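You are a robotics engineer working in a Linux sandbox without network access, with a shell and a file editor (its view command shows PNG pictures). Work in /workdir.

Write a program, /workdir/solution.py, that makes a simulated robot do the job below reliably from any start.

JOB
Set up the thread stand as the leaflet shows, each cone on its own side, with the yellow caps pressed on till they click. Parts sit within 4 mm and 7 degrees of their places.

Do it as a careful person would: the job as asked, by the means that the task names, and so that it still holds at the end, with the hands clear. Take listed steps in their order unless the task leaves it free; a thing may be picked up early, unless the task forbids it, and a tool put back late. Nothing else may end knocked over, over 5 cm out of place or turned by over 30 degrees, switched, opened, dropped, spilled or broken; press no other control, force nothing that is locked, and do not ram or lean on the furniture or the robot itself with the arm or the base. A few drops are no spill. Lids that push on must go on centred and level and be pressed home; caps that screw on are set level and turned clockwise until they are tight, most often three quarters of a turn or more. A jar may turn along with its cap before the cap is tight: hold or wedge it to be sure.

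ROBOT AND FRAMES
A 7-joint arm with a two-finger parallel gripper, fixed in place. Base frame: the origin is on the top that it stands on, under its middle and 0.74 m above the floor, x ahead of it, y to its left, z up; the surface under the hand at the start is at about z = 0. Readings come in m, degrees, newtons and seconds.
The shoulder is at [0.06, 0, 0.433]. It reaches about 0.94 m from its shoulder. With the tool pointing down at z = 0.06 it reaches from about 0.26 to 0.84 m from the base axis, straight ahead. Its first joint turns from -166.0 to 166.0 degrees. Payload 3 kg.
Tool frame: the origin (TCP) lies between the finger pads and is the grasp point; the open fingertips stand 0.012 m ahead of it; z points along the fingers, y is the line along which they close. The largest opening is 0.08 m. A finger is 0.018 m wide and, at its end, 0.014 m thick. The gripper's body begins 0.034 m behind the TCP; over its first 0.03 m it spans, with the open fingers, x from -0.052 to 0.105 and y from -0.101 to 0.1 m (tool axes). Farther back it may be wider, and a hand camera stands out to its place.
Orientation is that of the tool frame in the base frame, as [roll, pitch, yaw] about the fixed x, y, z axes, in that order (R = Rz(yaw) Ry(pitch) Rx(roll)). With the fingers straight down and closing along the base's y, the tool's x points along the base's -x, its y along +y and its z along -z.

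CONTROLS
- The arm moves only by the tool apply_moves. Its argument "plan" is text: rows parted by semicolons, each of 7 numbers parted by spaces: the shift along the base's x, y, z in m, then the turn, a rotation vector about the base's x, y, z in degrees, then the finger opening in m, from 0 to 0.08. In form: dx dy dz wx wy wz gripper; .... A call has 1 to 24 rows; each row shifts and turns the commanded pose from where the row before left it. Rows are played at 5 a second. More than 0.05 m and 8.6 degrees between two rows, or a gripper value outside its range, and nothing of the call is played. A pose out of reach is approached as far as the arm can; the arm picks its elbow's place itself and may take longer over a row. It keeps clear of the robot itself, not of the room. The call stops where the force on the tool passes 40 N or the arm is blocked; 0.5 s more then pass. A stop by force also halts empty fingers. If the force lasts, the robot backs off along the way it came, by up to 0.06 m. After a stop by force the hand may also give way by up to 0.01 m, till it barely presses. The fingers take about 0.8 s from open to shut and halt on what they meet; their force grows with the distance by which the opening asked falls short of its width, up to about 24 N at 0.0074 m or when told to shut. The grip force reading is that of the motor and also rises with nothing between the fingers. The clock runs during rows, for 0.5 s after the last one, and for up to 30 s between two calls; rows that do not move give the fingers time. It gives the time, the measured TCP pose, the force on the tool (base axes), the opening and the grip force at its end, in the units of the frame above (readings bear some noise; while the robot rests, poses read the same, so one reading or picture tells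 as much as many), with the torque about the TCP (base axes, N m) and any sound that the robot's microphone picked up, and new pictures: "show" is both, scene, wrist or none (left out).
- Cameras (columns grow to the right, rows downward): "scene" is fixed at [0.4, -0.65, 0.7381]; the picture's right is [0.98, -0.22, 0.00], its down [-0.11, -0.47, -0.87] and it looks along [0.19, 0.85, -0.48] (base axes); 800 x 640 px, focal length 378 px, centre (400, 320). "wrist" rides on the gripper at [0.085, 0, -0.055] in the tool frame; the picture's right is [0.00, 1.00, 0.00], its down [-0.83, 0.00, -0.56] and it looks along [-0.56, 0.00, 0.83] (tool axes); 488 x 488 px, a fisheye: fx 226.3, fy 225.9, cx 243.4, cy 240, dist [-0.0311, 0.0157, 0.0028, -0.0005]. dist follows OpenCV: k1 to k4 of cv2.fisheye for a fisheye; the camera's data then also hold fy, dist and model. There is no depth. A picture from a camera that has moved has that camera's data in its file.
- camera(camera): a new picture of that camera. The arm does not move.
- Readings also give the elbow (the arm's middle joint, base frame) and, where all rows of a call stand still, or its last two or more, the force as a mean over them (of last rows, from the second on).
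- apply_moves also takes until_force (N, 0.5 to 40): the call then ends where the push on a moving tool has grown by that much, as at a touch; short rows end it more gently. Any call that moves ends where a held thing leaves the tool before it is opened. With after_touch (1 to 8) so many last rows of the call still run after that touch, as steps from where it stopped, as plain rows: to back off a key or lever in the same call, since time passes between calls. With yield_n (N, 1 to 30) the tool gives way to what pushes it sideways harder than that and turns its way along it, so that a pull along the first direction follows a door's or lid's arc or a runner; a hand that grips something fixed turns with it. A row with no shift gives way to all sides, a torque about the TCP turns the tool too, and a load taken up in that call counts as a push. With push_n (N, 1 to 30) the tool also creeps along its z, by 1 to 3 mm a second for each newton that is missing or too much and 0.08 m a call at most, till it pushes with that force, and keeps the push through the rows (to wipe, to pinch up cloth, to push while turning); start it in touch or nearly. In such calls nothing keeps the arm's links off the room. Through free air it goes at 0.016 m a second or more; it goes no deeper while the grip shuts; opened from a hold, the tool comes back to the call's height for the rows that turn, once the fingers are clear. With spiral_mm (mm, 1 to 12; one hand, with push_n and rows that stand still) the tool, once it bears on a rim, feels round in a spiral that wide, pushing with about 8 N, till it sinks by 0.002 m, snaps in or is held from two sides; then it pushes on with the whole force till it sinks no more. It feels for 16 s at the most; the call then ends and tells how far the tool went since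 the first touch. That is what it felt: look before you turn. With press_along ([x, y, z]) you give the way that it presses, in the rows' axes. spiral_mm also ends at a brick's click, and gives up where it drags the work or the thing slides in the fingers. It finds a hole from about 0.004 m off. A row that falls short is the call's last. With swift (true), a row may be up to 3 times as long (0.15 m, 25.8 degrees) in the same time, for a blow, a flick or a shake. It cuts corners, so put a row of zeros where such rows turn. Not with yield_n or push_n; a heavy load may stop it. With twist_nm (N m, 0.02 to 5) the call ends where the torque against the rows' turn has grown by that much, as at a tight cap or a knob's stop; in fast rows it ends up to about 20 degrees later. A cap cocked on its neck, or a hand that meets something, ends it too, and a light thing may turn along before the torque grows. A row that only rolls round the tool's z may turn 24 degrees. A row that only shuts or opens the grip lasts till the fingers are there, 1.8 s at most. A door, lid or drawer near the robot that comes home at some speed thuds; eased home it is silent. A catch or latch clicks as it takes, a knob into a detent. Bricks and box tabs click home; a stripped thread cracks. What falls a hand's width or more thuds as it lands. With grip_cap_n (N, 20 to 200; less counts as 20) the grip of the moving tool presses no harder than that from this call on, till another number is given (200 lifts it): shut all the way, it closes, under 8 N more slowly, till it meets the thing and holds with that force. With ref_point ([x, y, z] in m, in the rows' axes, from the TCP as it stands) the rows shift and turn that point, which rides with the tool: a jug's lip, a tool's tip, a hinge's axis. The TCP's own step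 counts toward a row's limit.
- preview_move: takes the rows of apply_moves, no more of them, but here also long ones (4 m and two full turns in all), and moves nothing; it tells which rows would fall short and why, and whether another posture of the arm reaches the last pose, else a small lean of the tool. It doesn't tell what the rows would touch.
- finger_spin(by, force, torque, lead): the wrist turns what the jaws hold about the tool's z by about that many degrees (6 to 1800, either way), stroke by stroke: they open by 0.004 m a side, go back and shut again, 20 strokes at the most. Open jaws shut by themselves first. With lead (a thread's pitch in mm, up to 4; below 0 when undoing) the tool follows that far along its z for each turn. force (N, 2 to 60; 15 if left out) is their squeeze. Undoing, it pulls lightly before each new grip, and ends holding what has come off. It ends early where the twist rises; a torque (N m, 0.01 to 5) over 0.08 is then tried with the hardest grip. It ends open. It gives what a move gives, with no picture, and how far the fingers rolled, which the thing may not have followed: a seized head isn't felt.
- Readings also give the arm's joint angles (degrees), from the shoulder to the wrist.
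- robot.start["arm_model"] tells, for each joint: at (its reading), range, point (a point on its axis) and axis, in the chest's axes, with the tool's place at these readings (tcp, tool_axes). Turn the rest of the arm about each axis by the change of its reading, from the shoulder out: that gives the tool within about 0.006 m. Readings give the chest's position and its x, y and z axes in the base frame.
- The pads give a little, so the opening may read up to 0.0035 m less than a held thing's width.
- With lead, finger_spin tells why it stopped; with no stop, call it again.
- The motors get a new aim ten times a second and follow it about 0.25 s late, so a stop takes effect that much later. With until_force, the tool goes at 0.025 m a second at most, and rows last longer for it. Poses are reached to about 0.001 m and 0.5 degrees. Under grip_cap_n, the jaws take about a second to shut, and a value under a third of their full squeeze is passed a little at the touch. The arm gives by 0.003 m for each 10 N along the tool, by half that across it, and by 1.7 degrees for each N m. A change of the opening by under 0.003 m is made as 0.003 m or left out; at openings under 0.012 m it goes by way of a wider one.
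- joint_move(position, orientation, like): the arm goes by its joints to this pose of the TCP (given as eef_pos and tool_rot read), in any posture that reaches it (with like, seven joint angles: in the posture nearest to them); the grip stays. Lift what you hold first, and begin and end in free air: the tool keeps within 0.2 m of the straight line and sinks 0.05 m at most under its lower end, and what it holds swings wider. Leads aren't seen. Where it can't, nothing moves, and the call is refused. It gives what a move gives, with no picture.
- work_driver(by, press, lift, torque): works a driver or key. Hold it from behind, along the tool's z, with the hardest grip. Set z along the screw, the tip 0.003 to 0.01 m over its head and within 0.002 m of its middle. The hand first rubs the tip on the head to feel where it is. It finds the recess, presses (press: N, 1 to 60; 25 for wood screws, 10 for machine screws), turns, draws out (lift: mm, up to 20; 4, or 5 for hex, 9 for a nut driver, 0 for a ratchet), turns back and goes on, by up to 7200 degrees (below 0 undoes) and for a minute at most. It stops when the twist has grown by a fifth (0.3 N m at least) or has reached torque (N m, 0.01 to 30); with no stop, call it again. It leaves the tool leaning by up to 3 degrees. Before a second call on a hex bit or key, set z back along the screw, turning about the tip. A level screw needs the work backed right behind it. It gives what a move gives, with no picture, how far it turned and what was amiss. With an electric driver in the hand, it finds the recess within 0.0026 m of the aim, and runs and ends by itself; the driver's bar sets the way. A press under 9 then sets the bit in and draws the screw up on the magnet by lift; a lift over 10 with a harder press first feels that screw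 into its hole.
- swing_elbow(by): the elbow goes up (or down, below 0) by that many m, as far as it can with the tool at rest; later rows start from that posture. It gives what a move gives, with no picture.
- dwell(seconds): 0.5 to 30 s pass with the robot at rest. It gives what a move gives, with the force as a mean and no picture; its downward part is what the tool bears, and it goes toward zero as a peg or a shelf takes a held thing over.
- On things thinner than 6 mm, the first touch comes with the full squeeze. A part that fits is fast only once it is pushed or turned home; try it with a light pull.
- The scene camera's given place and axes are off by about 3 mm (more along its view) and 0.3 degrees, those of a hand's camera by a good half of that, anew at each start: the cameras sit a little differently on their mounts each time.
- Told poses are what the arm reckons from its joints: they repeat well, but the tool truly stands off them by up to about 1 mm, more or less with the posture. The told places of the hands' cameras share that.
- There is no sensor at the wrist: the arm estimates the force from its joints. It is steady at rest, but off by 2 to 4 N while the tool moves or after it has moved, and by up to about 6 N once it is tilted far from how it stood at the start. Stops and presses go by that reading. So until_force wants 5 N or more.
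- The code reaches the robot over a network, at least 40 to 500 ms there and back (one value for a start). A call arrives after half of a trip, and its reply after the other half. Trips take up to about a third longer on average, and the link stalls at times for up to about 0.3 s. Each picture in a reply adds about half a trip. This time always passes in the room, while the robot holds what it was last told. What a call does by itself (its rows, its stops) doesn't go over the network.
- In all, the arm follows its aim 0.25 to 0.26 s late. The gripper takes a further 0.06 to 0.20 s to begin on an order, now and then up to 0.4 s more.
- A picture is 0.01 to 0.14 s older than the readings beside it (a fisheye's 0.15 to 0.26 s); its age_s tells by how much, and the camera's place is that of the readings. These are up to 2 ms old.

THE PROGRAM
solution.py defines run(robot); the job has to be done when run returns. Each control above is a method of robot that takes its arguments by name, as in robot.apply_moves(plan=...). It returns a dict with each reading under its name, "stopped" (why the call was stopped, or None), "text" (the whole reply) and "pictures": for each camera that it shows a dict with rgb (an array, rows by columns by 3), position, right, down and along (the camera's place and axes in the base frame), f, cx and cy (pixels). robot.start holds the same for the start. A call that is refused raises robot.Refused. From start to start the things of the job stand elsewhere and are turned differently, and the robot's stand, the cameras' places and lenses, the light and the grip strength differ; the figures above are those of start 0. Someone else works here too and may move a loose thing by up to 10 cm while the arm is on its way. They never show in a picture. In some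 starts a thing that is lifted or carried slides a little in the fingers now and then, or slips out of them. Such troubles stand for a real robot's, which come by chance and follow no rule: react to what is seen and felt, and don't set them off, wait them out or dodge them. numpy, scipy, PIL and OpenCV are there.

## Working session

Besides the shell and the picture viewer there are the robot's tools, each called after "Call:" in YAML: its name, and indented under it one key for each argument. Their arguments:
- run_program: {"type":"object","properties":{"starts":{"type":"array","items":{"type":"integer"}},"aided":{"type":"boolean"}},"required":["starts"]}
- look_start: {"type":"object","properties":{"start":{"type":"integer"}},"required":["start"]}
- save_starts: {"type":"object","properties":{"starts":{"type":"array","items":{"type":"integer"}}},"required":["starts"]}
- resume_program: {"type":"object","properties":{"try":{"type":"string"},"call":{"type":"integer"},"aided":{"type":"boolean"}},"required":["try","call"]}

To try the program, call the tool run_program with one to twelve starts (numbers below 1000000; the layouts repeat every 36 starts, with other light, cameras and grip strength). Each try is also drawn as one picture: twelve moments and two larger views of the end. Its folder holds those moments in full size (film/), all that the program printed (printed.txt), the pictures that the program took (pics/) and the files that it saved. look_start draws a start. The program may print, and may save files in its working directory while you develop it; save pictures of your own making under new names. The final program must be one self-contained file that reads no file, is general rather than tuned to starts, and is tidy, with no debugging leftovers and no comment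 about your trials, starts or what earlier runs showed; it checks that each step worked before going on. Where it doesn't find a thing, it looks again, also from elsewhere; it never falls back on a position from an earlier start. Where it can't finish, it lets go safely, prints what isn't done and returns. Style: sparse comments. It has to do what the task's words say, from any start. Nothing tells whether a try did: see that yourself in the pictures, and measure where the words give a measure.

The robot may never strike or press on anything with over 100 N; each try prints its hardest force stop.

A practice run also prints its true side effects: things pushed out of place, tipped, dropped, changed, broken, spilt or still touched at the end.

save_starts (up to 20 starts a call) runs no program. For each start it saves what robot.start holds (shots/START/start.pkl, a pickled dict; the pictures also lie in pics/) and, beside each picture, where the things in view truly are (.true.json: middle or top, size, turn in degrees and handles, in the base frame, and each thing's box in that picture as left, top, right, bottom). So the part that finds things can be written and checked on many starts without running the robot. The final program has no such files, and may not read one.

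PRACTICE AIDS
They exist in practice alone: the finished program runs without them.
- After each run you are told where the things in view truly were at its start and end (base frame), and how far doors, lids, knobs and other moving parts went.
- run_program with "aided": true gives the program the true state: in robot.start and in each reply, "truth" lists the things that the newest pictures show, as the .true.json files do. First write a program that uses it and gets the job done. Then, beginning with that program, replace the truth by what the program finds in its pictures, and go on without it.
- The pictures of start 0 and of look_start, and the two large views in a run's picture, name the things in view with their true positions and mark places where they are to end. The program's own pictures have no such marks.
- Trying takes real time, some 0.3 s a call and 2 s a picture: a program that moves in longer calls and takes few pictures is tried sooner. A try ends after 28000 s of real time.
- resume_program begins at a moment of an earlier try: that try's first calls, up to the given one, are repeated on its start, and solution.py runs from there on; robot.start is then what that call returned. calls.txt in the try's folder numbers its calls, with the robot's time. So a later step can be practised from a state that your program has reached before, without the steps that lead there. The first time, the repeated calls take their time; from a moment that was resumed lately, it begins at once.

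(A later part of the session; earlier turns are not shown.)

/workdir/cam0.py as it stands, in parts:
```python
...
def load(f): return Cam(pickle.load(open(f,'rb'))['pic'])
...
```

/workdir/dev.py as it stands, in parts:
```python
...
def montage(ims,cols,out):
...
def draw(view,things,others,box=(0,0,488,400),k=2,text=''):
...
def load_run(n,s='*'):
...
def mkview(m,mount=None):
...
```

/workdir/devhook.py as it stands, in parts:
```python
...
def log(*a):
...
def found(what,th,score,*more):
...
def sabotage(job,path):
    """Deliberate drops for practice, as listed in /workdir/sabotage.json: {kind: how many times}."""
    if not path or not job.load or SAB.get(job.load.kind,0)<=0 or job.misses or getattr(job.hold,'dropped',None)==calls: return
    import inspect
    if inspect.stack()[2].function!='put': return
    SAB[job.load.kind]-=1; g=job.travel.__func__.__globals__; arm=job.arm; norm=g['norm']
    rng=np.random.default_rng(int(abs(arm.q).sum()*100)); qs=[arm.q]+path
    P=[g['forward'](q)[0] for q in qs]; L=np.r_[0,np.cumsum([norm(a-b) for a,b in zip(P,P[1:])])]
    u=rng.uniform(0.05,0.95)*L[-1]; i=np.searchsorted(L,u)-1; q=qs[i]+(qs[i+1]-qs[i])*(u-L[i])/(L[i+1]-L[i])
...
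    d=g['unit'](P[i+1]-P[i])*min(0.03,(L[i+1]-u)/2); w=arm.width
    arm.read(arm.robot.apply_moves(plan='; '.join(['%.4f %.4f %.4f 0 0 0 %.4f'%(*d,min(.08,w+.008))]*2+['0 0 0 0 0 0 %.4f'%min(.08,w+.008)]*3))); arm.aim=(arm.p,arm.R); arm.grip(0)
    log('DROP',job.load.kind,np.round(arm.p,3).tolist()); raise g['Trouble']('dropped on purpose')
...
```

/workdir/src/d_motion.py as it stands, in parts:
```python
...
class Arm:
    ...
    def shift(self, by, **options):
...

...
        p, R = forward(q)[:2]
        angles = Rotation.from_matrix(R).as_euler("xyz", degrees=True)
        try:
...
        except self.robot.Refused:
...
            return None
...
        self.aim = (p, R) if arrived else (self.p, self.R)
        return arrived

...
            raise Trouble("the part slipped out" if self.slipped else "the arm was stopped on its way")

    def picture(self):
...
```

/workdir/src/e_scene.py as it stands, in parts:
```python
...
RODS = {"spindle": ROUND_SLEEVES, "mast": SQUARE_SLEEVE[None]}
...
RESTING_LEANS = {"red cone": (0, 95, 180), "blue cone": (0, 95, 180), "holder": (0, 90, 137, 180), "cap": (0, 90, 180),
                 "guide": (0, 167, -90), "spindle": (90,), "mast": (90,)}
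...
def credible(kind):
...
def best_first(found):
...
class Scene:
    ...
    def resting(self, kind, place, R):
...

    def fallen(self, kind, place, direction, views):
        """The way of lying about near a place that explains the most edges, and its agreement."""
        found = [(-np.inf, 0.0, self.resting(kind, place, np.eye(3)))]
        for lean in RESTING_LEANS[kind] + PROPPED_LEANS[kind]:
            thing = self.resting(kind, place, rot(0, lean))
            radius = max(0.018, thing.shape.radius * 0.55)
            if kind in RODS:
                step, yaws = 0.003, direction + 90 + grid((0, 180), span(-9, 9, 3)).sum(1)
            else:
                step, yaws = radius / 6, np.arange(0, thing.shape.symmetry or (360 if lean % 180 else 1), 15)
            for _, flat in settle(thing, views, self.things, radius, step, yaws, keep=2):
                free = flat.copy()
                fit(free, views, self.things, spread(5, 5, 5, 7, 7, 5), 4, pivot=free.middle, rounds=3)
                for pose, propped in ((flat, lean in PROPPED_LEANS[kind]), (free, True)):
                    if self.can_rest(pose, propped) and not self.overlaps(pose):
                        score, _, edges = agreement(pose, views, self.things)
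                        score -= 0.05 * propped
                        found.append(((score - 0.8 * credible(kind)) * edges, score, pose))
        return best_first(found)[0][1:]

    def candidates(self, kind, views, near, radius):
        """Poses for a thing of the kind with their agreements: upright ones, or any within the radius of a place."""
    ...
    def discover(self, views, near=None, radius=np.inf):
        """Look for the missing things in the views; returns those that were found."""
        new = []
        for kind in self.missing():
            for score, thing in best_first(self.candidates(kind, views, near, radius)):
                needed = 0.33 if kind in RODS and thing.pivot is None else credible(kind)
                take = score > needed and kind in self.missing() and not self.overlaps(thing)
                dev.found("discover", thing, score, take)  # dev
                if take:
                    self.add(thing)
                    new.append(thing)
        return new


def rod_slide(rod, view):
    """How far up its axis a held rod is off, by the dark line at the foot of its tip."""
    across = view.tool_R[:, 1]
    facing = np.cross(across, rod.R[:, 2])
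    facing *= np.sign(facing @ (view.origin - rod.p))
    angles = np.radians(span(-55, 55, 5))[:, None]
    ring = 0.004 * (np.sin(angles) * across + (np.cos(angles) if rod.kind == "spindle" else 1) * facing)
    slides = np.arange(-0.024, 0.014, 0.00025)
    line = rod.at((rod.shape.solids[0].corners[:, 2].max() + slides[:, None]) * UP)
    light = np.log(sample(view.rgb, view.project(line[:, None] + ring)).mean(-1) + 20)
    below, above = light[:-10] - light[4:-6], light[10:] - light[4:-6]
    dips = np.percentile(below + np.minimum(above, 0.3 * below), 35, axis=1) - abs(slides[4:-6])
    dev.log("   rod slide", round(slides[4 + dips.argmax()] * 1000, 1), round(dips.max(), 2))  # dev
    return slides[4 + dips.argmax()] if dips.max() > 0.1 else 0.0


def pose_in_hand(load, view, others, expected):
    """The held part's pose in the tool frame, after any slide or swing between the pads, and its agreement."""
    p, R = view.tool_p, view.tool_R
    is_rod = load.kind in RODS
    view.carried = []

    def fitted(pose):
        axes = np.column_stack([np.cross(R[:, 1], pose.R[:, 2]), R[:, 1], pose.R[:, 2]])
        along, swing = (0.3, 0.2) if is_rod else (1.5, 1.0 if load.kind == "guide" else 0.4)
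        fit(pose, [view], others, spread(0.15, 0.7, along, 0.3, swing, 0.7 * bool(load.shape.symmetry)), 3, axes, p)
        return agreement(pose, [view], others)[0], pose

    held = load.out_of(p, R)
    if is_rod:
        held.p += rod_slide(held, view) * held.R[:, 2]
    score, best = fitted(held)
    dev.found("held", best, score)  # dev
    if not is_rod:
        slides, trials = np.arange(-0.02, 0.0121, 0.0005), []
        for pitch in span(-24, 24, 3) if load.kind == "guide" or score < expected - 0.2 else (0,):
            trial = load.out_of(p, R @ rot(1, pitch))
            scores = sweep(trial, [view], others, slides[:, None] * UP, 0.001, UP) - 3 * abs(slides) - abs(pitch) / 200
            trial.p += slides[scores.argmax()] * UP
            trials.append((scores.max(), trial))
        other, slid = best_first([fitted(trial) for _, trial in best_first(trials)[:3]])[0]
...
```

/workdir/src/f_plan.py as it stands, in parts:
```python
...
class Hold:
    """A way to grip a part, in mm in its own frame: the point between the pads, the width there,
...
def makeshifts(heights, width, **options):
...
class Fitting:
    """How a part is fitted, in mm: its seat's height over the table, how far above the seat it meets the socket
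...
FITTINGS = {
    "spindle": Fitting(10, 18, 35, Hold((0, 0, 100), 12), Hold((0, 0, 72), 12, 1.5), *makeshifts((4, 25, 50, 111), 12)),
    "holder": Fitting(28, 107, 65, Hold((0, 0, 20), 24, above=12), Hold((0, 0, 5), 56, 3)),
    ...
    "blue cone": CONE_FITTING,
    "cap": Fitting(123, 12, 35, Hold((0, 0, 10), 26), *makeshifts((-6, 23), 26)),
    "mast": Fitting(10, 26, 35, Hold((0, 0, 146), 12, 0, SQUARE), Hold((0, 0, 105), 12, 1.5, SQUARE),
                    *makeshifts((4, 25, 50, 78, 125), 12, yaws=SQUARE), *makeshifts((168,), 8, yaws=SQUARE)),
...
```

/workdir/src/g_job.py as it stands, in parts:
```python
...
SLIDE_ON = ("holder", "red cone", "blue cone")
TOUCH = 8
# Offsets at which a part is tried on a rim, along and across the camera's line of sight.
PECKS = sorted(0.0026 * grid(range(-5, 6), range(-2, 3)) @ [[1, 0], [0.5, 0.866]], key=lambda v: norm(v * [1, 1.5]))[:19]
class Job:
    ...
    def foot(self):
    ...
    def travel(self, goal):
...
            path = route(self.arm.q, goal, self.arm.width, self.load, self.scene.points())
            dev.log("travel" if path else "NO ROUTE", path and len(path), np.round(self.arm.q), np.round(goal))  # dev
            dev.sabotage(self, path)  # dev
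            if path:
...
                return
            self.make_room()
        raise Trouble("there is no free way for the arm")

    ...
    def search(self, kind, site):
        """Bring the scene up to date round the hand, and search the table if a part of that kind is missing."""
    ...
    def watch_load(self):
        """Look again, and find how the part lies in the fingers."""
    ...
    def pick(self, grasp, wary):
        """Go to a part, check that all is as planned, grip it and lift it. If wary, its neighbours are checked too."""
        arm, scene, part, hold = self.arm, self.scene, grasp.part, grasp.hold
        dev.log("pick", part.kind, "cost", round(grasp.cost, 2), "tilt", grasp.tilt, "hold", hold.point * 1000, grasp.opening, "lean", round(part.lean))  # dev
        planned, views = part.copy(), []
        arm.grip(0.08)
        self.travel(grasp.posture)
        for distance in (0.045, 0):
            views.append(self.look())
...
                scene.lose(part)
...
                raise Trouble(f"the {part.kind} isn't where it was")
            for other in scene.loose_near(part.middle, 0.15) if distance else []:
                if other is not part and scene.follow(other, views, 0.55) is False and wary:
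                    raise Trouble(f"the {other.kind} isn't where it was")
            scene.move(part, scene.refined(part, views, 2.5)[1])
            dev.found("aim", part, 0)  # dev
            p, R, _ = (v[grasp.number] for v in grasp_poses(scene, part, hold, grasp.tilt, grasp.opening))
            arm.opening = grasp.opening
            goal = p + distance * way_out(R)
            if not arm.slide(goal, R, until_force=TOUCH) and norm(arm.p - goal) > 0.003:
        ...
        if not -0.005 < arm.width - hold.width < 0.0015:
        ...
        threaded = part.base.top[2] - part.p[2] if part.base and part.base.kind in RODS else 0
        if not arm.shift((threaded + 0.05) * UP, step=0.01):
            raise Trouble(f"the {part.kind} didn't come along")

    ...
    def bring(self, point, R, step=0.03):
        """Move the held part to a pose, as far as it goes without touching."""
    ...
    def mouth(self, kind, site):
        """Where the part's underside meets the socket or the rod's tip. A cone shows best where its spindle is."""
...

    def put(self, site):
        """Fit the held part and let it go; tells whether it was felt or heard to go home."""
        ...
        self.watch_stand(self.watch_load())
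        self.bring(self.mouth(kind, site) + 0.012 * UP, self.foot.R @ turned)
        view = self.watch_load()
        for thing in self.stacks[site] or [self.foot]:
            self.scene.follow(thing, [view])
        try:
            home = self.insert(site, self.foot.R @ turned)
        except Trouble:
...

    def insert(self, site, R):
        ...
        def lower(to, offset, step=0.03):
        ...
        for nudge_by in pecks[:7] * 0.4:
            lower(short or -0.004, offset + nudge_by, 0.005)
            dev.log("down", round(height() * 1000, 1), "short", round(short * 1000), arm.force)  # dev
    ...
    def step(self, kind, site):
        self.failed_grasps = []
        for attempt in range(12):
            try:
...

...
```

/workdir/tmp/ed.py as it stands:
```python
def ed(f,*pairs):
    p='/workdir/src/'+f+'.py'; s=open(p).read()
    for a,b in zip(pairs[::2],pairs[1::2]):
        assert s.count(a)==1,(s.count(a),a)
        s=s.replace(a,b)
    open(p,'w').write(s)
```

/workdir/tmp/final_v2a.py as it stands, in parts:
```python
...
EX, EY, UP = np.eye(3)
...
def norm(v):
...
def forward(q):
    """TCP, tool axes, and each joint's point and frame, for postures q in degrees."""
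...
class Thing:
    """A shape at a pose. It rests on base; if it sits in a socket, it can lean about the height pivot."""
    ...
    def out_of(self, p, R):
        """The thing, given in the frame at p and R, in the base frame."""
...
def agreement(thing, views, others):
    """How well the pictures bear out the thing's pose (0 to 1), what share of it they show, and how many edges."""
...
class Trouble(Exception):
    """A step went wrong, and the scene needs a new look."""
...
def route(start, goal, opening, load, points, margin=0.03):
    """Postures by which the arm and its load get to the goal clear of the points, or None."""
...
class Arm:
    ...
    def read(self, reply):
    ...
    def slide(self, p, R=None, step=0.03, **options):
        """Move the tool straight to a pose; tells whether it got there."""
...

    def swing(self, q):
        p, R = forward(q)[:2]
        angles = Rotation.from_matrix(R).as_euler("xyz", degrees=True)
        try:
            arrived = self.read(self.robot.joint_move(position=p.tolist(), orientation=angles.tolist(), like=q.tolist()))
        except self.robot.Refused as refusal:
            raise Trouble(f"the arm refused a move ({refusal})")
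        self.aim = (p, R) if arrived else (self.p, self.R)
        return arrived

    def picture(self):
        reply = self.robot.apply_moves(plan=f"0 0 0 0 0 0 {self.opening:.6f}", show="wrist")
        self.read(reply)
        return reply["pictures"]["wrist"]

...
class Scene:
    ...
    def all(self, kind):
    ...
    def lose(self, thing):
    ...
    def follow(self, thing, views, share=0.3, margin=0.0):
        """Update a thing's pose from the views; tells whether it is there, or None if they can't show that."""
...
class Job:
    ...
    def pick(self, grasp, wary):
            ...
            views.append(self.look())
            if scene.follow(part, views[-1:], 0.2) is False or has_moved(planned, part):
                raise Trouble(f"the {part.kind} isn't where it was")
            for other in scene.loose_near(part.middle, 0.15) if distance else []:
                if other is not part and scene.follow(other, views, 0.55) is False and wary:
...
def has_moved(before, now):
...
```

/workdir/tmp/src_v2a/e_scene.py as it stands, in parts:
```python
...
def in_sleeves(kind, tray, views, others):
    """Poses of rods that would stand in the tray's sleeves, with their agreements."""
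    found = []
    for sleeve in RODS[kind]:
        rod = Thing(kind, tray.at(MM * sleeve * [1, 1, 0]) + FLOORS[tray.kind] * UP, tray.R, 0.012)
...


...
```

```bash
cd /workdir && cp tmp/final_v2a.py solution.py
python3 - <<'E'
exec(open('/workdir/tmp/ed.py').read())
ed('d_motion','''    def swing(self, q):
        """Move by the joints; tells whether the arm took the order."""
        p, R = forward(q)[:2]
        angles = Rotation.from_matrix(R).as_euler("xyz", degrees=True)
        try:
            arrived = self.read(self.robot.joint_move(position=p.tolist(), orientation=angles.tolist(), like=q.tolist()))
        except self.robot.Refused:
            dev.log("REFUSED", np.round(self.q), np.round(q))  # dev
            return False
        self.aim = (p, R) if arrived else (self.p, self.R)
        if not arrived:
            raise Trouble("the part slipped out" if self.slipped else "the arm was stopped on its way")
        return True
''','''    def joint_move(self, q):
        """Tells whether the arm got to the posture; None if it refused."""
        p, R = forward(q)[:2]
        angles = Rotation.from_matrix(R).as_euler("xyz", degrees=True)
        try:
            reply = self.robot.joint_move(position=p.tolist(), orientation=angles.tolist(), like=q.tolist())
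        except self.robot.Refused:
            dev.log("REFUSED", np.round(self.q), np.round(q), sys.exc_info()[1])  # dev
            return None
        arrived = self.read(reply)
        self.aim = (p, R) if arrived else (self.p, self.R)
        return arrived

    def swing(self, start, goal):
        """Move by the joints, in pieces so short that the arm takes no way of its own."""
        p, R = forward(np.linspace(start, goal, 21))[:2]
        plain = norm(p - np.linspace(p[0], p[-1], 21)).max() < 0.15 and p[:, 2].min() > p[[0, -1], 2].min() - 0.035
        arrived = self.joint_move(goal) if plain else None
        if arrived is None and abs(goal - start).max() > 20:
            self.swing(start, (start + goal) / 2)
            self.swing((start + goal) / 2, goal)
        elif not (self.slide(p[-1], R[-1], until_force=15) if arrived is None else arrived):
            raise Trouble("the part slipped out" if self.slipped else "the arm was stopped on its way")
''')
ed('g_job','''        for _ in range(4):
            path = route(''','''        for _ in range(3):
            path = route(''','''            if path and all(self.arm.swing(q) for q in path):
                return
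''','''            if path:
                for start, end in zip([self.arm.q] + path, path):
                    self.arm.swing(start, end)
                return
''','''            if scene.follow(part, views[-1:], 0.2) is False or has_moved(planned, part):
                raise Trouble(f"the {part.kind} isn't where it was")
''','''            if scene.follow(part, views[-1:], 0.2) is False:
                scene.lose(part)
            if part not in scene.things or has_moved(planned, part):
                raise Trouble(f"the {part.kind} isn't where it was")
''')
s=open('/workdir/devhook.py').read()
s=s.replace("for w in qs[1:i+1]+[q]: arm.swing(w)","for w in qs[1:i+1]+[q]: arm.swing(arm.q,w)")
open('/workdir/devhook.py','w').write(s)
E
grep -n -E "^ *[0-9.]+ c(9[0-9]|1[0-9][0-9]|2[0-4][0-9]) " runs/020_start6/log.txt | grep -v -E "discover|travel|calibrated|stopped|follow (leaf|cone tray|spindle tray|red|blue|cap|guide|holder|mast)" | cut -d: -f2- | cut -c1-130 | head -110
```

```text
 201.9 c91 -- view 32 tcp [0.449 0.155 0.163] cpu 34
 201.9 c91    rod slide 10.5 0.1
 201.9 c91    held spindle 0.40 err  -0.5  -0.6  11.4 lean 0.1/0
 201.9 c91 load [23.1 -0.  86.4] [-0.254  0.004 -0.967] 0.0119
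 201.9 c91    follow foot 0.75 err   0.8  -0.4   0.5 yaw  0.1 lean 0.0/0 
 201.9 c91    follow spindle 0.53 err   0.6   1.0  -0.5 lean 0.5/0 
 205.2 c93 -- view 33 tcp [0.448 0.156 0.129] cpu 34
 205.2 c93    rod slide 5.8 0.17
 205.2 c93    held spindle 0.35 err  -0.3  -0.3  16.8 lean 0.5/1
 205.2 c93 load [21.8  0.3 80.9] [-0.254 -0.003 -0.967] 0.0119
 205.2 c93    follow foot 0.71 err   0.8  -0.4   0.5 yaw  0.5 lean 0.0/0 
 208.4 c95 peck [0. 0. 0.] 16.8 of 18 [-0.5  0.8 -0.5]
 212.2 c98 peck [-2.5 -0.7  0. ] 16.9 of 18 [0.1 2.4 1.2]
 216.3 c101 peck [2.5 0.7 0. ] 16.9 of 18 [-1.8  0.7  0.6]
 220.1 c104 peck [-1.9  1.8 -0. ] 16.8 of 18 [-2.3  0.5 -1.8]
 223.9 c107 peck [-0.7 -2.5  0. ] 16.9 of 18 [-0.9  2.   0.8]
 227.6 c110 peck [ 0.7  2.5 -0. ] 16.8 of 18 [-2.8  0.1  0.2]
 231.5 c113 peck [ 1.9 -1.8  0. ] 16.8 of 18 [-1.4  1.4  0.6]
 235.2 c116 peck [-4.4  1.1 -0. ] 16.7 of 18 [-0.3  0.   1.8]
 238.9 c119 peck [-3.2 -3.2  0. ] 16.7 of 18 [-1.   2.5 -0.2]
 242.8 c122 peck [ 3.2  3.2 -0. ] 17.0 of 18 [-2.2  0.8 -1.5]
 246.2 c125 peck [ 4.4 -1.1  0. ] 18.6 of 18 [-2.2  3.   0. ]
 250.4 c128 peck [-5.  -1.4  0. ] 16.7 of 18 [-2.   3.   0.2]
 254.3 c131 peck [5.  1.4 0. ] 17.5 of 18 [-5.8  2.5  0.1]
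 258.1 c134 peck [-1.2  4.3 -0. ] 17.1 of 18 [0.8 0.2 1.7]
 261.9 c137 peck [ 1.2 -4.3  0. ] 16.8 of 18 [-1.2  4.3 -0.3]
 265.6 c140 peck [-3.7  3.7 -0. ] 16.9 of 18 [-2.4  0.9  1.2]
 269.3 c143 peck [-1.3 -5.   0. ] 16.7 of 18 [-1.3  1.9 -0.4]
 273.2 c146 peck [ 1.3  5.  -0. ] 16.9 of 18 [-0.9  0.2 -1.3]
 276.9 c149 peck [ 3.7 -3.7  0. ] 17.7 of 18 [-4.1  2.1  2.2]
 280.7 c152 peck [0. 0. 0.] 16.9 of 18 [-1.5  1.9  0.4]
 282.6 c154 TROUBLE the spindle won't go on [0.449 0.154 0.142]
 288.1 c158 -- view 34 tcp [0.415 0.145 0.242] cpu 34
 293.2 c160 -- view 35 tcp [0.474 0.129 0.241] cpu 34
 296.8 c162 -- view 36 tcp [0.402 0.233 0.241] cpu 34
 296.8 c162    follow foot 0.66 err   1.8  -0.8   0.5 yaw  0.4 lean 0.0/0 
 298.3 c163 -- view 37 tcp [0.402 0.233 0.241] cpu 35
 298.3 c163    rod slide 0.3 0.34
 298.3 c163    held spindle 0.53 err  -3.7  -1.6  16.1 lean 14.9/16
 298.3 c163 load [21.7 -0.1 80.7] [-0.255  0.003 -0.967] 0.0116
 298.3 c163 put spindle right cost 0.17
 301.1 c165 -- view 38 tcp [0.448 0.155 0.146] cpu 35
 301.1 c165    rod slide 0.3 0.55
 301.1 c165    held spindle 0.50 err  -0.1   0.5  16.6 lean 0.3/2
 301.1 c165 load [21.8 -0.2 80.5] [-0.256  0.004 -0.967] 0.0116
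 301.1 c165    follow foot 0.65 err   0.3  -0.6   0.5 yaw  1.0 lean 0.0/0 
 301.1 c165    follow spindle 0.59 err  -0.4   1.4  -0.6 lean 0.8/0 
 304.1 c167 -- view 39 tcp [0.447 0.155 0.124] cpu 35
 304.1 c167    rod slide 0.0 0.5
 304.1 c167    held spindle 0.51 err   0.2   0.5  16.6 lean 0.1/1
 304.1 c167 load [21.9 -0.4 80.5] [-0.257  0.004 -0.967] 0.0116
 304.1 c167    follow foot 0.60 err   0.7  -0.3   0.5 yaw  0.3 lean 0.0/0 
 307.2 c169 peck [0. 0. 0.] 17.3 of 18 [-1.9  0.9 -0.7]
 311.0 c172 peck [2.5 0.7 0. ] 17.0 of 18 [-2.4  1.2 -1.1]
 314.8 c175 peck [-2.5 -0.7  0. ] 17.0 of 18 [ 0.1  1.5 -2. ]
 318.7 c178 peck [ 1.8 -1.8  0. ] 17.2 of 18 [-2.   2.2 -0.7]
 322.3 c181 peck [ 0.7  2.5 -0. ] 17.0 of 18 [-1.9 -0.4  0.8]
 326.1 c184 peck [-0.7 -2.5  0. ] 17.3 of 18 [-1.6  3.6  0.1]
 329.9 c187 peck [-1.8  1.8 -0. ] 16.9 of 18 [-1.2  0.3 -0.7]
 333.8 c190 peck [ 4.4 -1.2  0. ] 17.0 of 18 [-2.7  2.  -1.1]
 337.5 c193 peck [ 3.2  3.2 -0. ] 17.0 of 18 [-0.3  1.4 -0.2]
 341.4 c196 peck [-3.2 -3.2  0. ] 17.0 of 18 [-0.5  3.4 -0.1]
 345.0 c199 peck [-4.4  1.2 -0. ] 18.5 of 18 [ 3.3  0.  -4.4]
 349.3 c202 peck [5.  1.4 0. ] 16.8 of 18 [-1.8 -0.2 -0.8]
 353.3 c205 peck [-5.  -1.4  0. ] 16.8 of 18 [-1.3  0.2 -0.2]
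 357.2 c208 peck [ 1.2 -4.3  0. ] 16.9 of 18 [-1.5  4.1 -0.1]
 361.1 c211 peck [-1.2  4.3 -0. ] 16.9 of 18 [-1.6  0.9 -0.2]
 365.0 c214 peck [ 3.7 -3.7  0. ] 16.8 of 18 [-2.   3.5  0.4]
 368.7 c217 peck [ 1.3  5.  -0. ] 17.4 of 18 [-1.1  0.5 -1.7]
 372.8 c220 peck [-1.3 -5.   0. ] 16.8 of 18 [-0.8  4.  -0.8]
 376.5 c223 peck [-3.7  3.7 -0. ] 17.2 of 18 [ 0.4  0.8 -2.6]
 380.4 c226 peck [0. 0. 0.] 16.5 of 18 [-1.3 -0.7 -1.8]
 382.4 c228 TROUBLE the spindle won't go on [0.446 0.156 0.141]
 387.3 c232 -- view 40 tcp [0.48  0.165 0.242] cpu 35
 392.2 c234 -- view 41 tcp [0.438 0.122 0.241] cpu 35
 397.4 c236 -- view 42 tcp [0.422 0.181 0.241] cpu 35
 397.4 c236    follow foot 0.65 err   1.0  -1.1   0.5 yaw  0.4 lean 0.0/0 
 399.0 c237 -- view 43 tcp [0.422 0.181 0.241] cpu 36
 399.0 c237    rod slide 0.0 0.23
 399.0 c237    held spindle 0.29 err   2.8  -1.8  16.2 lean 15.0/16
 399.0 c237 load [21.9  0.5 80.6] [-0.256  0.001 -0.967] 0.0116
 399.0 c237 put spindle right cost 0.4
 399.0 c237 set down 0.4 [0.6  0.16 0.  ] 0
 414.4 c246 TROUBLE the spindle needs another grip [0.6   0.163 0.19 ]
```

```bash
cd /workdir && for f in runs/01[5-9]*/log.txt runs/020*/log.txt; do grep -A1 "rod slide" $f | grep -v "^--" | paste - - | awk -v f=$(basename $(dirname $f)) '{s=$5; if (s>1.5||s<-1.5|| $15>2.5 || $15<-2.5) print f,$2,"slide",$5,"dip",$6,$10,$11,"errz",$15}'; done | head -70; cat runs/01[5-9]*/log.txt runs/020*/log.txt | grep -c "rod slide"
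cat > tmp/v1.py <<'E'
exec(open('dev.py').read())
M=load_run(20,6); ims=[]
for n in (31,32,33,37,38,39):
    m=M[n]; v=mkview(m); k,p,R=m['load']; t=Thing(k,p,R).out_of(m['p'],m['R'])
    ims.append(draw(v,[],[],box=(183,200,303,380),k=4,text=str(n)))
montage(ims,3,'tmp/o.png')
E
python3 tmp/v1.py
```

```text
016_start27 c31 slide 3.5 dip -0.0 spindle 0.56 errz -0.5
016_start27 c33 slide 4.8 dip -0.01 spindle 0.39 errz -0.1
016_start27 c35 slide 2.8 dip -0.01 spindle 0.41 errz 0.3
016_start27 c54 slide 4.3 dip -0.0 spindle 0.57 errz -0.3
016_start27 c58 slide 3.5 dip -0.01 spindle 0.44 errz -0.5
016_start27 c60 slide 5.0 dip -0.0 spindle 0.50 errz 0.1
016_start3 c55 slide 3.5 dip -0.01 spindle 0.49 errz 0.1
016_start3 c58 slide 5.3 dip 0.0 spindle 0.60 errz -0.2
016_start3 c60 slide 5.0 dip 0.01 spindle 0.53 errz -0.2
016_start3 c225 slide -18.2 dip 0.26 mast 0.52 errz -1.3
018_start42 c63 slide 12.3 dip 0.18 spindle 0.52 errz 12.4
018_start42 c65 slide 0.5 dip 0.13 spindle 0.60 errz 12.9
019_start4 c70 slide -2.5 dip 0.07 spindle 0.43 errz -0.8
019_start6 c63 slide 1.8 dip 0.28 spindle 0.22 errz 2.0
020_start4 c105 slide -7.5 dip -0.0 spindle 0.25 errz -1.8
020_start4 c886 slide 2.0 dip 0.32 mast 0.87 errz -0.8
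020_start6 c62 slide 8.3 dip 0.09 spindle 0.26 errz 3.7
020_start6 c65 slide 12.0 dip 0.05 spindle 0.18 errz -1.6
020_start6 c67 slide 12.3 dip 0.04 spindle 0.18 errz -1.6
020_start6 c91 slide 10.5 dip 0.1 spindle 0.40 errz 11.4
020_start6 c93 slide 5.8 dip 0.17 spindle 0.35 errz 16.8
020_start6 c163 slide 0.3 dip 0.34 spindle 0.53 errz 16.1
020_start6 c165 slide 0.3 dip 0.55 spindle 0.50 errz 16.6
020_start6 c167 slide 0.0 dip 0.5 spindle 0.51 errz 16.6
020_start6 c237 slide 0.0 dip 0.23 spindle 0.29 errz 16.2
020_start8 c32 slide -3.2 dip 0.09 spindle 0.39 errz 16.1
127
```

View /workdir/tmp/o.png

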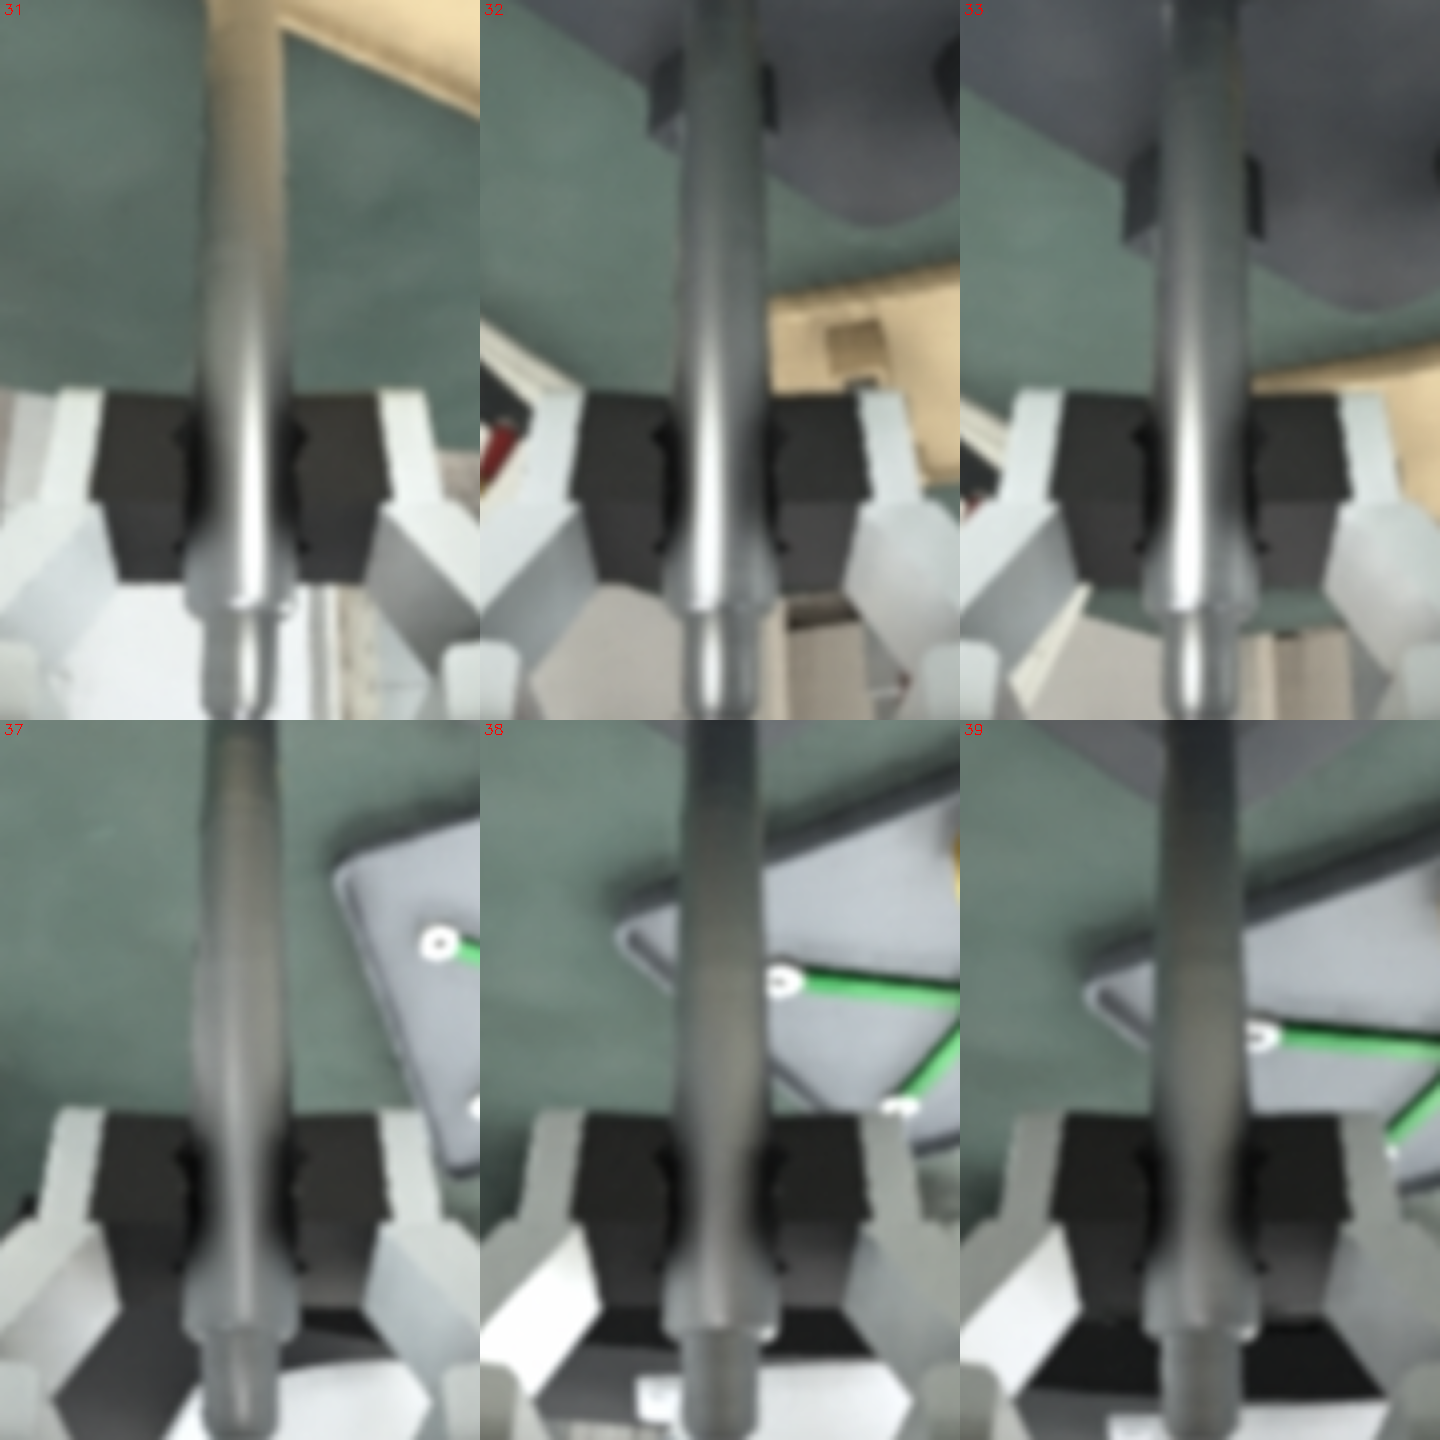

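```bash
cd /workdir && python3 - <<'E'
import re,glob,numpy as np,collections
S=collections.defaultdict(list)
for f in sorted(glob.glob('runs/01[5-9]*/log.txt')+glob.glob('runs/020*/log.txt')):
    L=open(f).read().split('\n'); last=None
    for l in L:
        m=re.search(r'c(\d+) +(held|slid) ([a-z ]+) (\d\.\d+) err +(\S+) +(\S+) +(\S+).*lean (\S+)/(\S+)',l)
        if m: last=m
        elif ' load [' in l and last:
            e=np.array([float(last.group(i)) for i in (5,6,7)]); S[last.group(3)].append(e)
            if abs(e[2])>2.8 and last.group(3) not in('spindle',): print(f[5:16],last.group(0)[:90])
            last=None
for k,v in S.items(): v=abs(np.array(v)); print(k,len(v),np.round(np.percentile(v,90,axis=0),1),np.round(v.max(0),1))
E
grep -n -E "c(2[89]|3[0-9]) " runs/020_start8/log.txt | grep -v -E "follow|discover" | cut -c1-120
```

```text
020_start4/ c255    held holder 0.42 err   0.9   0.1   5.9 lean 10.0/0
020_start4/ c258      slid holder 0.48 err   1.7   0.5  -4.5 lean 0.4/10
020_start4/ c260    held holder 0.49 err   1.1   1.0  -4.2 lean 0.2/10
020_start4/ c821      slid cap 0.39 err  -0.1   0.4 -15.7 lean 0.1/0
020_start8/ c383      slid cap 0.68 err  -0.3   1.2 -17.9 lean 12.2/6
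spindle 90 [1.  1.4 4.5] [ 3.7  4.2 16.8]
holder 81 [0.9 1.1 0.8] [2.6 2.2 5.9]
red cone 37 [1.1 1.3 1.2] [1.5 2.9 1.7]
blue cone 36 [0.7 1.1 0.6] [1.2 1.4 0.8]
cap 87 [1.  1.6 1. ] [ 2.3  2.6 17.9]
mast 37 [1.2 1.6 1.3] [5.2 4.2 1.9]
guide 38 [2.9 1.6 2.4] [5.3 3.6 2.7]
102:  72.5 c29 -- view 13 tcp [0.258 0.275 0.104] cpu 12
103:  72.5 c29    between spindle 0.38 err  -0.3   0.5  -0.8 lean 0.9/0
104:  74.1 c30 gripped 0.0119 in tool [ -0.4   0.6 100. ]
105:  76.8 c32 -- view 14 tcp [0.258 0.276 0.154] cpu 12
106:  76.8 c32    rod slide -3.2 0.09
107:  76.8 c32    held spindle 0.39 err   0.4  -0.3  16.1 lean 1.1/0
108:  76.8 c32 load [ -0.4  -0.2 100. ] [-0.007  0.007 -1.   ] 0.0108
109:  76.8 c32 put spindle left cost 0.08
110:  76.8 c32 travel 2 [ 56.   8.  -2. 166.  -2.   6. -92.] [ 21.  14.  -0. 152.   2.  15. -84.]
111:  82.9 c35    SOUND heard: thud
112:  84.1 c36 DROP spindle [0.422, 0.21, 0.23]
113:  84.1 c36 TROUBLE dropped on purpose [0.422 0.21  0.23 ]
114:  86.9 c38 travel 1 [ 34.   1.  -4. 153.   1.  26. -94.] [ 25.  -0.   0. 152.  -0.  28. -98.]
```

```bash
cd /workdir && grep -n -E "c(37[2-9]|38[0-9]|39[0-9]) " runs/020_start8/log.txt | grep -v -E "follow|discover" | cut -c1-130; grep -n -E "c(81[5-9]|82[0-4]) " runs/020_start4/log.txt | grep -v -E "follow|discover" | cut -c1-130
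```

```text
607: 747.6 c373 -- view 116 tcp [0.626 0.259 0.06 ] cpu 67
609: 747.6 c373    aim cap 0.00 err   0.5   0.5  -0.8 lean 82.6/85
610: 751.4 c375 -- view 117 tcp [0.624 0.256 0.015] cpu 67
611: 751.4 c375    between cap 0.71 err   0.4  -0.0  -0.8 lean 82.6/85
612: 752.9 c376 gripped 0.0245 in tool [9.8 0.6 2.8]
613: 755.9 c378 -- view 118 tcp [0.624 0.257 0.065] cpu 67
614: 755.9 c378    held cap 0.46 err   0.6  -0.1  -1.0 lean 82.6/85
615: 755.9 c378      slid cap 0.61 err   0.5  -0.8  -1.3 lean 91.1/85
616: 755.9 c378 load [9.6 0.3 1.9] [-0.989 -0.     0.15 ] 0.0245
617: 755.9 c378 put cap right cost 3.18
618: 755.9 c378 travel 2 [  -5.   58.   32.   98.  -46.   47. -186.] [ -65.   76.   54.  119.   42.   58. -147.]
619: 763.2 c381 -- view 119 tcp [0.562 0.134 0.179] cpu 68
620: 763.2 c381    held cap 0.47 err   0.3   1.2   0.7 lean 0.3/6
621: 763.2 c381 load [9.  0.1 2. ] [-0.989  0.001  0.145] 0.0245
623: 766.1 c383 -- view 120 tcp [0.562 0.134 0.155] cpu 68
624: 766.1 c383    held cap 0.12 err  -0.2   1.4  -1.4 lean 0.6/6
625: 766.1 c383      slid cap 0.68 err  -0.3   1.2 -17.9 lean 12.2/6
626: 766.1 c383 load [27.   0.3  0.8] [-0.998  0.001 -0.063] 0.0245
627: 769.8 c385 peck [0. 0. 0.] 4.1 of 12 [-1.3  1.6 -1.5]
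628: 774.0 c386 pressed 138.6 [-0.7  3.2 -1.8] 1
629: 778.9 c388    SOUND heard: snap
630: 778.9 c388 pressed 131.5 [-0.8  1.9 22.7] 2
631: 787.6 c395 -- view 121 tcp [0.563 0.118 0.214] cpu 68
632: 787.6 c395    on site cap 0.57 err  -0.7  -1.4  -0.6 lean 3.7/0 -0.0
633: 787.6 c395 pick mast cost 0.54 tilt 0.0 hold [  0.   0. 146.] 0.036000000000000004 lean 1
634: 788.7 c396 travel 3 [ -68.   64.   58.  126.   42.   50. -142.] [ 46.  -9.  -0. 160.   1.  29. -48.]
1075:1445.4 c815 -- view 189 tcp [ 0.246 -0.475  0.242] cpu 136
1079:1446.6 c816 -- view 190 tcp [ 0.246 -0.475  0.242] cpu 136
1080:1446.6 c816    held cap 0.58 err   0.4  -0.5   0.0 lean 89.7/90
1081:1446.6 c816 load [9.1 0.  0.8] [-1.     0.    -0.001] 0.0248
1082:1446.6 c816 put cap right cost 1.0
1083:1446.6 c816 travel 2 [ -71.   12.    2.  136.   -0.   33. -151.] [-115.   63.   30.   91.   27.  104. -143.]
1084:1451.4 c819 -- view 191 tcp [ 0.218 -0.457  0.178] cpu 136
1085:1451.4 c819    held cap 0.49 err   0.0  -0.0  -1.1 lean 0.1/0
1086:1451.4 c819 load [ 9.  -0.   0.8] [-1.    -0.001 -0.002] 0.0248
1088:1454.0 c821 -- view 192 tcp [ 0.219 -0.456  0.156] cpu 137
1089:1454.0 c821    held cap 0.32 err  -0.1   0.4  -1.5 lean 0.2/0
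1090:1454.0 c821      slid cap 0.39 err  -0.1   0.4 -15.7 lean 0.1/0
1091:1454.0 c821 load [23.1 -0.   0.8] [-1.    -0.001 -0.001] 0.0248
1093:1457.1 c823 peck [0. 0. 0.] 4.1 of 12 [ 3.6 -1.1  3.1]
1094:1461.1 c824 pressed 142.1 [ 4.2 -1.8 25.6] 1
```

```bash
cd /workdir && python3 - <<'E'
exec(open('/workdir/tmp/ed.py').read())
s=open('src/e_scene.py').read()
a=s.index('def rod_slide('); b=s.index('def pose_in_hand(')
open('src/e_scene.py','w').write(s[:a]+s[b:])
ed('e_scene','''    held = load.out_of(p, R)
    if is_rod:
        held.p += rod_slide(held, view) * held.R[:, 2]
    score, best = fitted(held)
''','''    score, best = fitted(load.out_of(p, R))
''','''                        score, _, edges = agreement(pose, views, self.things)
                        score -= 0.05 * propped
                        found.append(((score - 0.8 * credible(kind)) * edges, score, pose))
        return best_first(found)[0][1:]
''','''                        found.append((agreement(pose, views, self.things)[0] - 0.05 * propped, pose))
        return self.most_telling(found, views) if found else (0.0, self.resting(kind, place, np.eye(3)))
''','''        found = [(-np.inf, 0.0, self.resting(kind, place, np.eye(3)))]
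''','''        found = []
''','''    def fallen(self, kind, place, direction, views):
        """The way of lying about near a place that explains the most edges, and its agreement."""
''','''    def most_telling(self, found, views):
        """Of rival poses with their agreements, the one that explains the most edges."""
        return max(found, key=lambda f: (f[0] - 0.8 * credible(f[1].kind)) * agreement(f[1], views, self.things)[2])

    def fallen(self, kind, place, direction, views):
        """The likeliest way of lying about near a place, and its agreement."""
''','''            for score, thing in best_first(self.candidates(kind, views, near, radius)):
                needed''','''            found = self.candidates(kind, views, near, radius)
            for score, thing in best_first(found):
                if near is not None and kind in RESTING_LEANS and kind not in RODS:
                    score, thing = self.most_telling([f for f in found if norm(f[1].middle - thing.middle) < 0.012], views)
                needed''')
ed('f_plan','''    "spindle": Fitting(10, 18, 35,''','''    "spindle": Fitting(10, 18, 45,''','''    "mast": Fitting(10, 26, 35,''','''    "mast": Fitting(10, 26, 45,''',
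'''Hold((0, 0, 10), 26), *makeshifts((-6, 23), 26)),''','''Hold((0, 0, 10), 26, tilts=(0, 45)), *makeshifts((-6, 10, 23), 26)),''')
ed('g_job','''        if not arm.shift((threaded + 0.05) * UP, step=0.01):''','''        if not arm.shift((threaded + 0.06) * UP, step=0.01):''',
'''    def put(self, site):''','''    def gauge(self, site, R):
        """Find how far a rod has slid in the fingers by setting its end on the socket's rim."""
        rim = self.mouth(self.load.kind, site) + 0.009 * (R @ self.load.R.T)[:, 1]
        self.bring(rim + 0.03 * UP, R)
        for _ in range(3):
            if self.bring(rim - 0.015 * UP, R, 0.002):
                self.arm.shift(0.045 * UP)
                raise Trouble("the socket's rim can't be felt")
            slide = (self.load.out_of(self.arm.p, self.arm.R).p - rim)[2] + GIVE
            dev.log("gauge", round(slide * 1000, 1), self.arm.force)  # dev
            self.load.p -= slide * self.load.R[:, 2]
            self.arm.shift(0.012 * UP)
            if abs(slide) < 0.003:
                break

    def put(self, site):''','''        self.bring(self.mouth(kind, site) + 0.012 * UP, self.foot.R @ turned)
        view = self.watch_load()
        for thing in self.stacks[site] or [self.foot]:
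            self.scene.follow(thing, [view])
        try:
            home''','''        try:
            if kind in RODS:
                self.gauge(site, self.foot.R @ turned)
            self.bring(self.mouth(kind, site) + 0.012 * UP, self.foot.R @ turned)
            view = self.watch_load()
            for thing in self.stacks[site] or [self.foot]:
                self.scene.follow(thing, [view])
            home''','''TOUCH = 8
''','''TOUCH, GIVE = 8, 0.0012
''','''lower(short or -0.004, offset + nudge_by, 0.005)''','''lower(short or (-0.012 if kind in RODS else -0.004), offset + nudge_by, 0.005)''',
'''for attempt in range(12):''','''for attempt in range(14):''')
E
cat tmp/t6.py; cat tmp/t7.py
```

```text
# feasibility of grasps for moved (mode m) or fallen (mode f) parts
exec(open('dev.py').read())
import sys,pickle
Job.drag=lambda *a:0
class FakeArm: q=np.array([0,0,0,120,0,60,0.])
mode=sys.argv[1]; N=int(sys.argv[2]); rng=np.random.default_rng(int(sys.argv[3]))
def full(s):
    d,T=start(s); have={t.kind for t in T}
    def get(k): return [t for t in T if t.kind==k]
    if 'spindle tray' not in have:
        m=get('mast')[0]; T.append(Thing('spindle tray',(m.p-m.R@[.07,.07,0])*[1,1,0],m.R))
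    if 'cone tray' not in have:
        m=get('red cone')[0]; T.append(Thing('cone tray',(m.p-m.R@[.055,.07,0])*[1,1,0],m.R))
    if 'leaflet' not in have:
        a,b=get('spindle tray')[0].p,get('cone tray')[0].p; u=unit(b-a); n=np.cross(UP,u); c=(a+b)/2
        if n@c<0: n=-n
        T.append(Thing('leaflet',c+.28*n,rot(2,heading(n)-90)))
    return T
def job_at(s,k):
    T=full(s); j=Job.__new__(Job); j.arm=FakeArm(); j.scene=Scene(); j.stacks={x:[] for x in SITES}; j.load=None; j.failed_grasps=[]
    for t in sorted(T,key=lambda t:not t.big): j.scene.add(t)
    for kind,site in LEAFLET_STEPS[:k]:
        j.scene.things.remove([t for t in j.scene.all(kind) if not t.fitted][0])
        seat=seat_on(j.foot,kind,site); seat.fitted=True; j.stacks[site].append(seat); j.scene.things.append(seat)
    return j
def case(rng,mode):
    while True:
        s=int(rng.choice(STARTS)); k=int(rng.integers(10)); kind,site=LEAFLET_STEPS[k]
        if mode=='m' and kind in RODS: continue
        j=job_at(s,k); sc=j.scene; loose=[t for t in sc.all(kind) if not t.fitted]; part=loose[0]
        for t in loose: sc.things.remove(t)
        for _ in range(30):
            if mode=='m':
                th=Thing(kind,part.p+rot(2,rng.uniform(0,360))@[rng.uniform(.04,.1),0,0],part.R)
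                if sc.support(th.middle)[0] is not part.base: continue
            else:
                u=rng.uniform()**2; c=part.p*(1-u)+u*j.foot.p+np.r_[rng.normal(0,.05,2),0]; c[2]=0
                th=sc.resting(kind,c,rot(2,rng.uniform(0,360))@rot(0,rng.choice([l for l in RESTING_LEANS[kind] if l not in(137,-90)])))
            own=th.at(np.vstack([th.shape.points,th.shape.core])); own[:,2]=np.maximum(own[:,2],th.lowest+.001)
            if any(t.contains(own).any() or th.contains(t.at(t.shape.points)+[0,0,-.0005]).any() for t in sc.things) or norm(STAND[:,None,:2]-own[:,:2]).min()<.01 or (th.p[0]<.145 and -.13<th.p[1]<.215): continue
            if mode=='m':
                pts=np.vstack([t.at(t.shape.points) for t in sc.things if not t.big])
                if norm(pts[:,None]-own).min()<.004: continue
            sc.add(th); return s,k,j,th
if __name__=='__main__':
    res={}
    for i in range(N):
        s,k,j,th=case(np.random.default_rng([int(sys.argv[3]),i]),mode); kind,site=LEAFLET_STEPS[k]; t0=time.time()
        try:
            g=j.choose(kind,site); p,R,_=(v[g.number] for v in grasp_poses(j.scene,th,g.hold,g.tilt,g.opening))
            r='fit' if not g.hold.makeshift and np.isfinite(j.fitting_plan(th.within(p,R),g.hold.width,site,th).cost) else 'rest'
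        except Trouble: r='drag' if np.isfinite(plan_drag(j.scene,th,j.arm.q).cost) else 'NONE'
        key=(kind.split()[-1],int(round(th.lean))); res.setdefault(key,{}).setdefault(r,[]).append(i)
        if r=='NONE' or time.time()-t0>15: print(i,r,'start',s,LEAFLET_STEPS[k],'lean',round(th.lean),'at',np.round(th.middle,3),'on',th.base and th.base.kind,'foot',np.round((th.middle-j.foot.p)@j.foot.R,2)[:2],'%.0fs'%(time.time()-t0),flush=True)
    for k in sorted(res): print(k,{r:len(v) for r,v in res[k].items()})
exec(open('tmp/t6.py').read().split("if __name__")[0])
ims=[]
for i in map(int,sys.argv[4:]):
    s,k,j,th=case(np.random.default_rng([int(sys.argv[3]),i]),mode); t0=time.time()
    g=plan_pick(j.scene,th,False,lambda *a:0,j.arm.q,[]); t1=time.time()
    im=np.full((400,400,3),255,np.uint8); c=th.middle
    def px(p): return (int(200+(p[0]-c[0])*900),int(200-(p[1]-c[1])*900))
    pts=j.scene.points(th)
    for p in pts[np.argsort(pts[:,2])]: v=min(p[2]/.15,1); cv2.circle(im,px(p),1,(int(200*(1-v)),int(200*(1-v)),int(200*(1-v)+255*v)),-1)
    for p in th.at(th.shape.points): cv2.circle(im,px(p),2,(255,0,0),-1)
    cv2.line(im,px(c),px(c-unit(c*[1,1,0])*.03),(0,160,0),1)
    cv2.putText(im,'%d %s r=%.2f pick %.1f'%(i,th.kind,norm(c[:2]),g.cost),(3,14),0,.5,(0,0,0),1); ims.append(im)
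    print(i,th.kind,g.cost,g.tilt,g.hold and g.hold.point,len(j.scene.free_spots(th)),'%.1fs'%(t1-t0))
montage(ims,4,'tmp/m.png')
```

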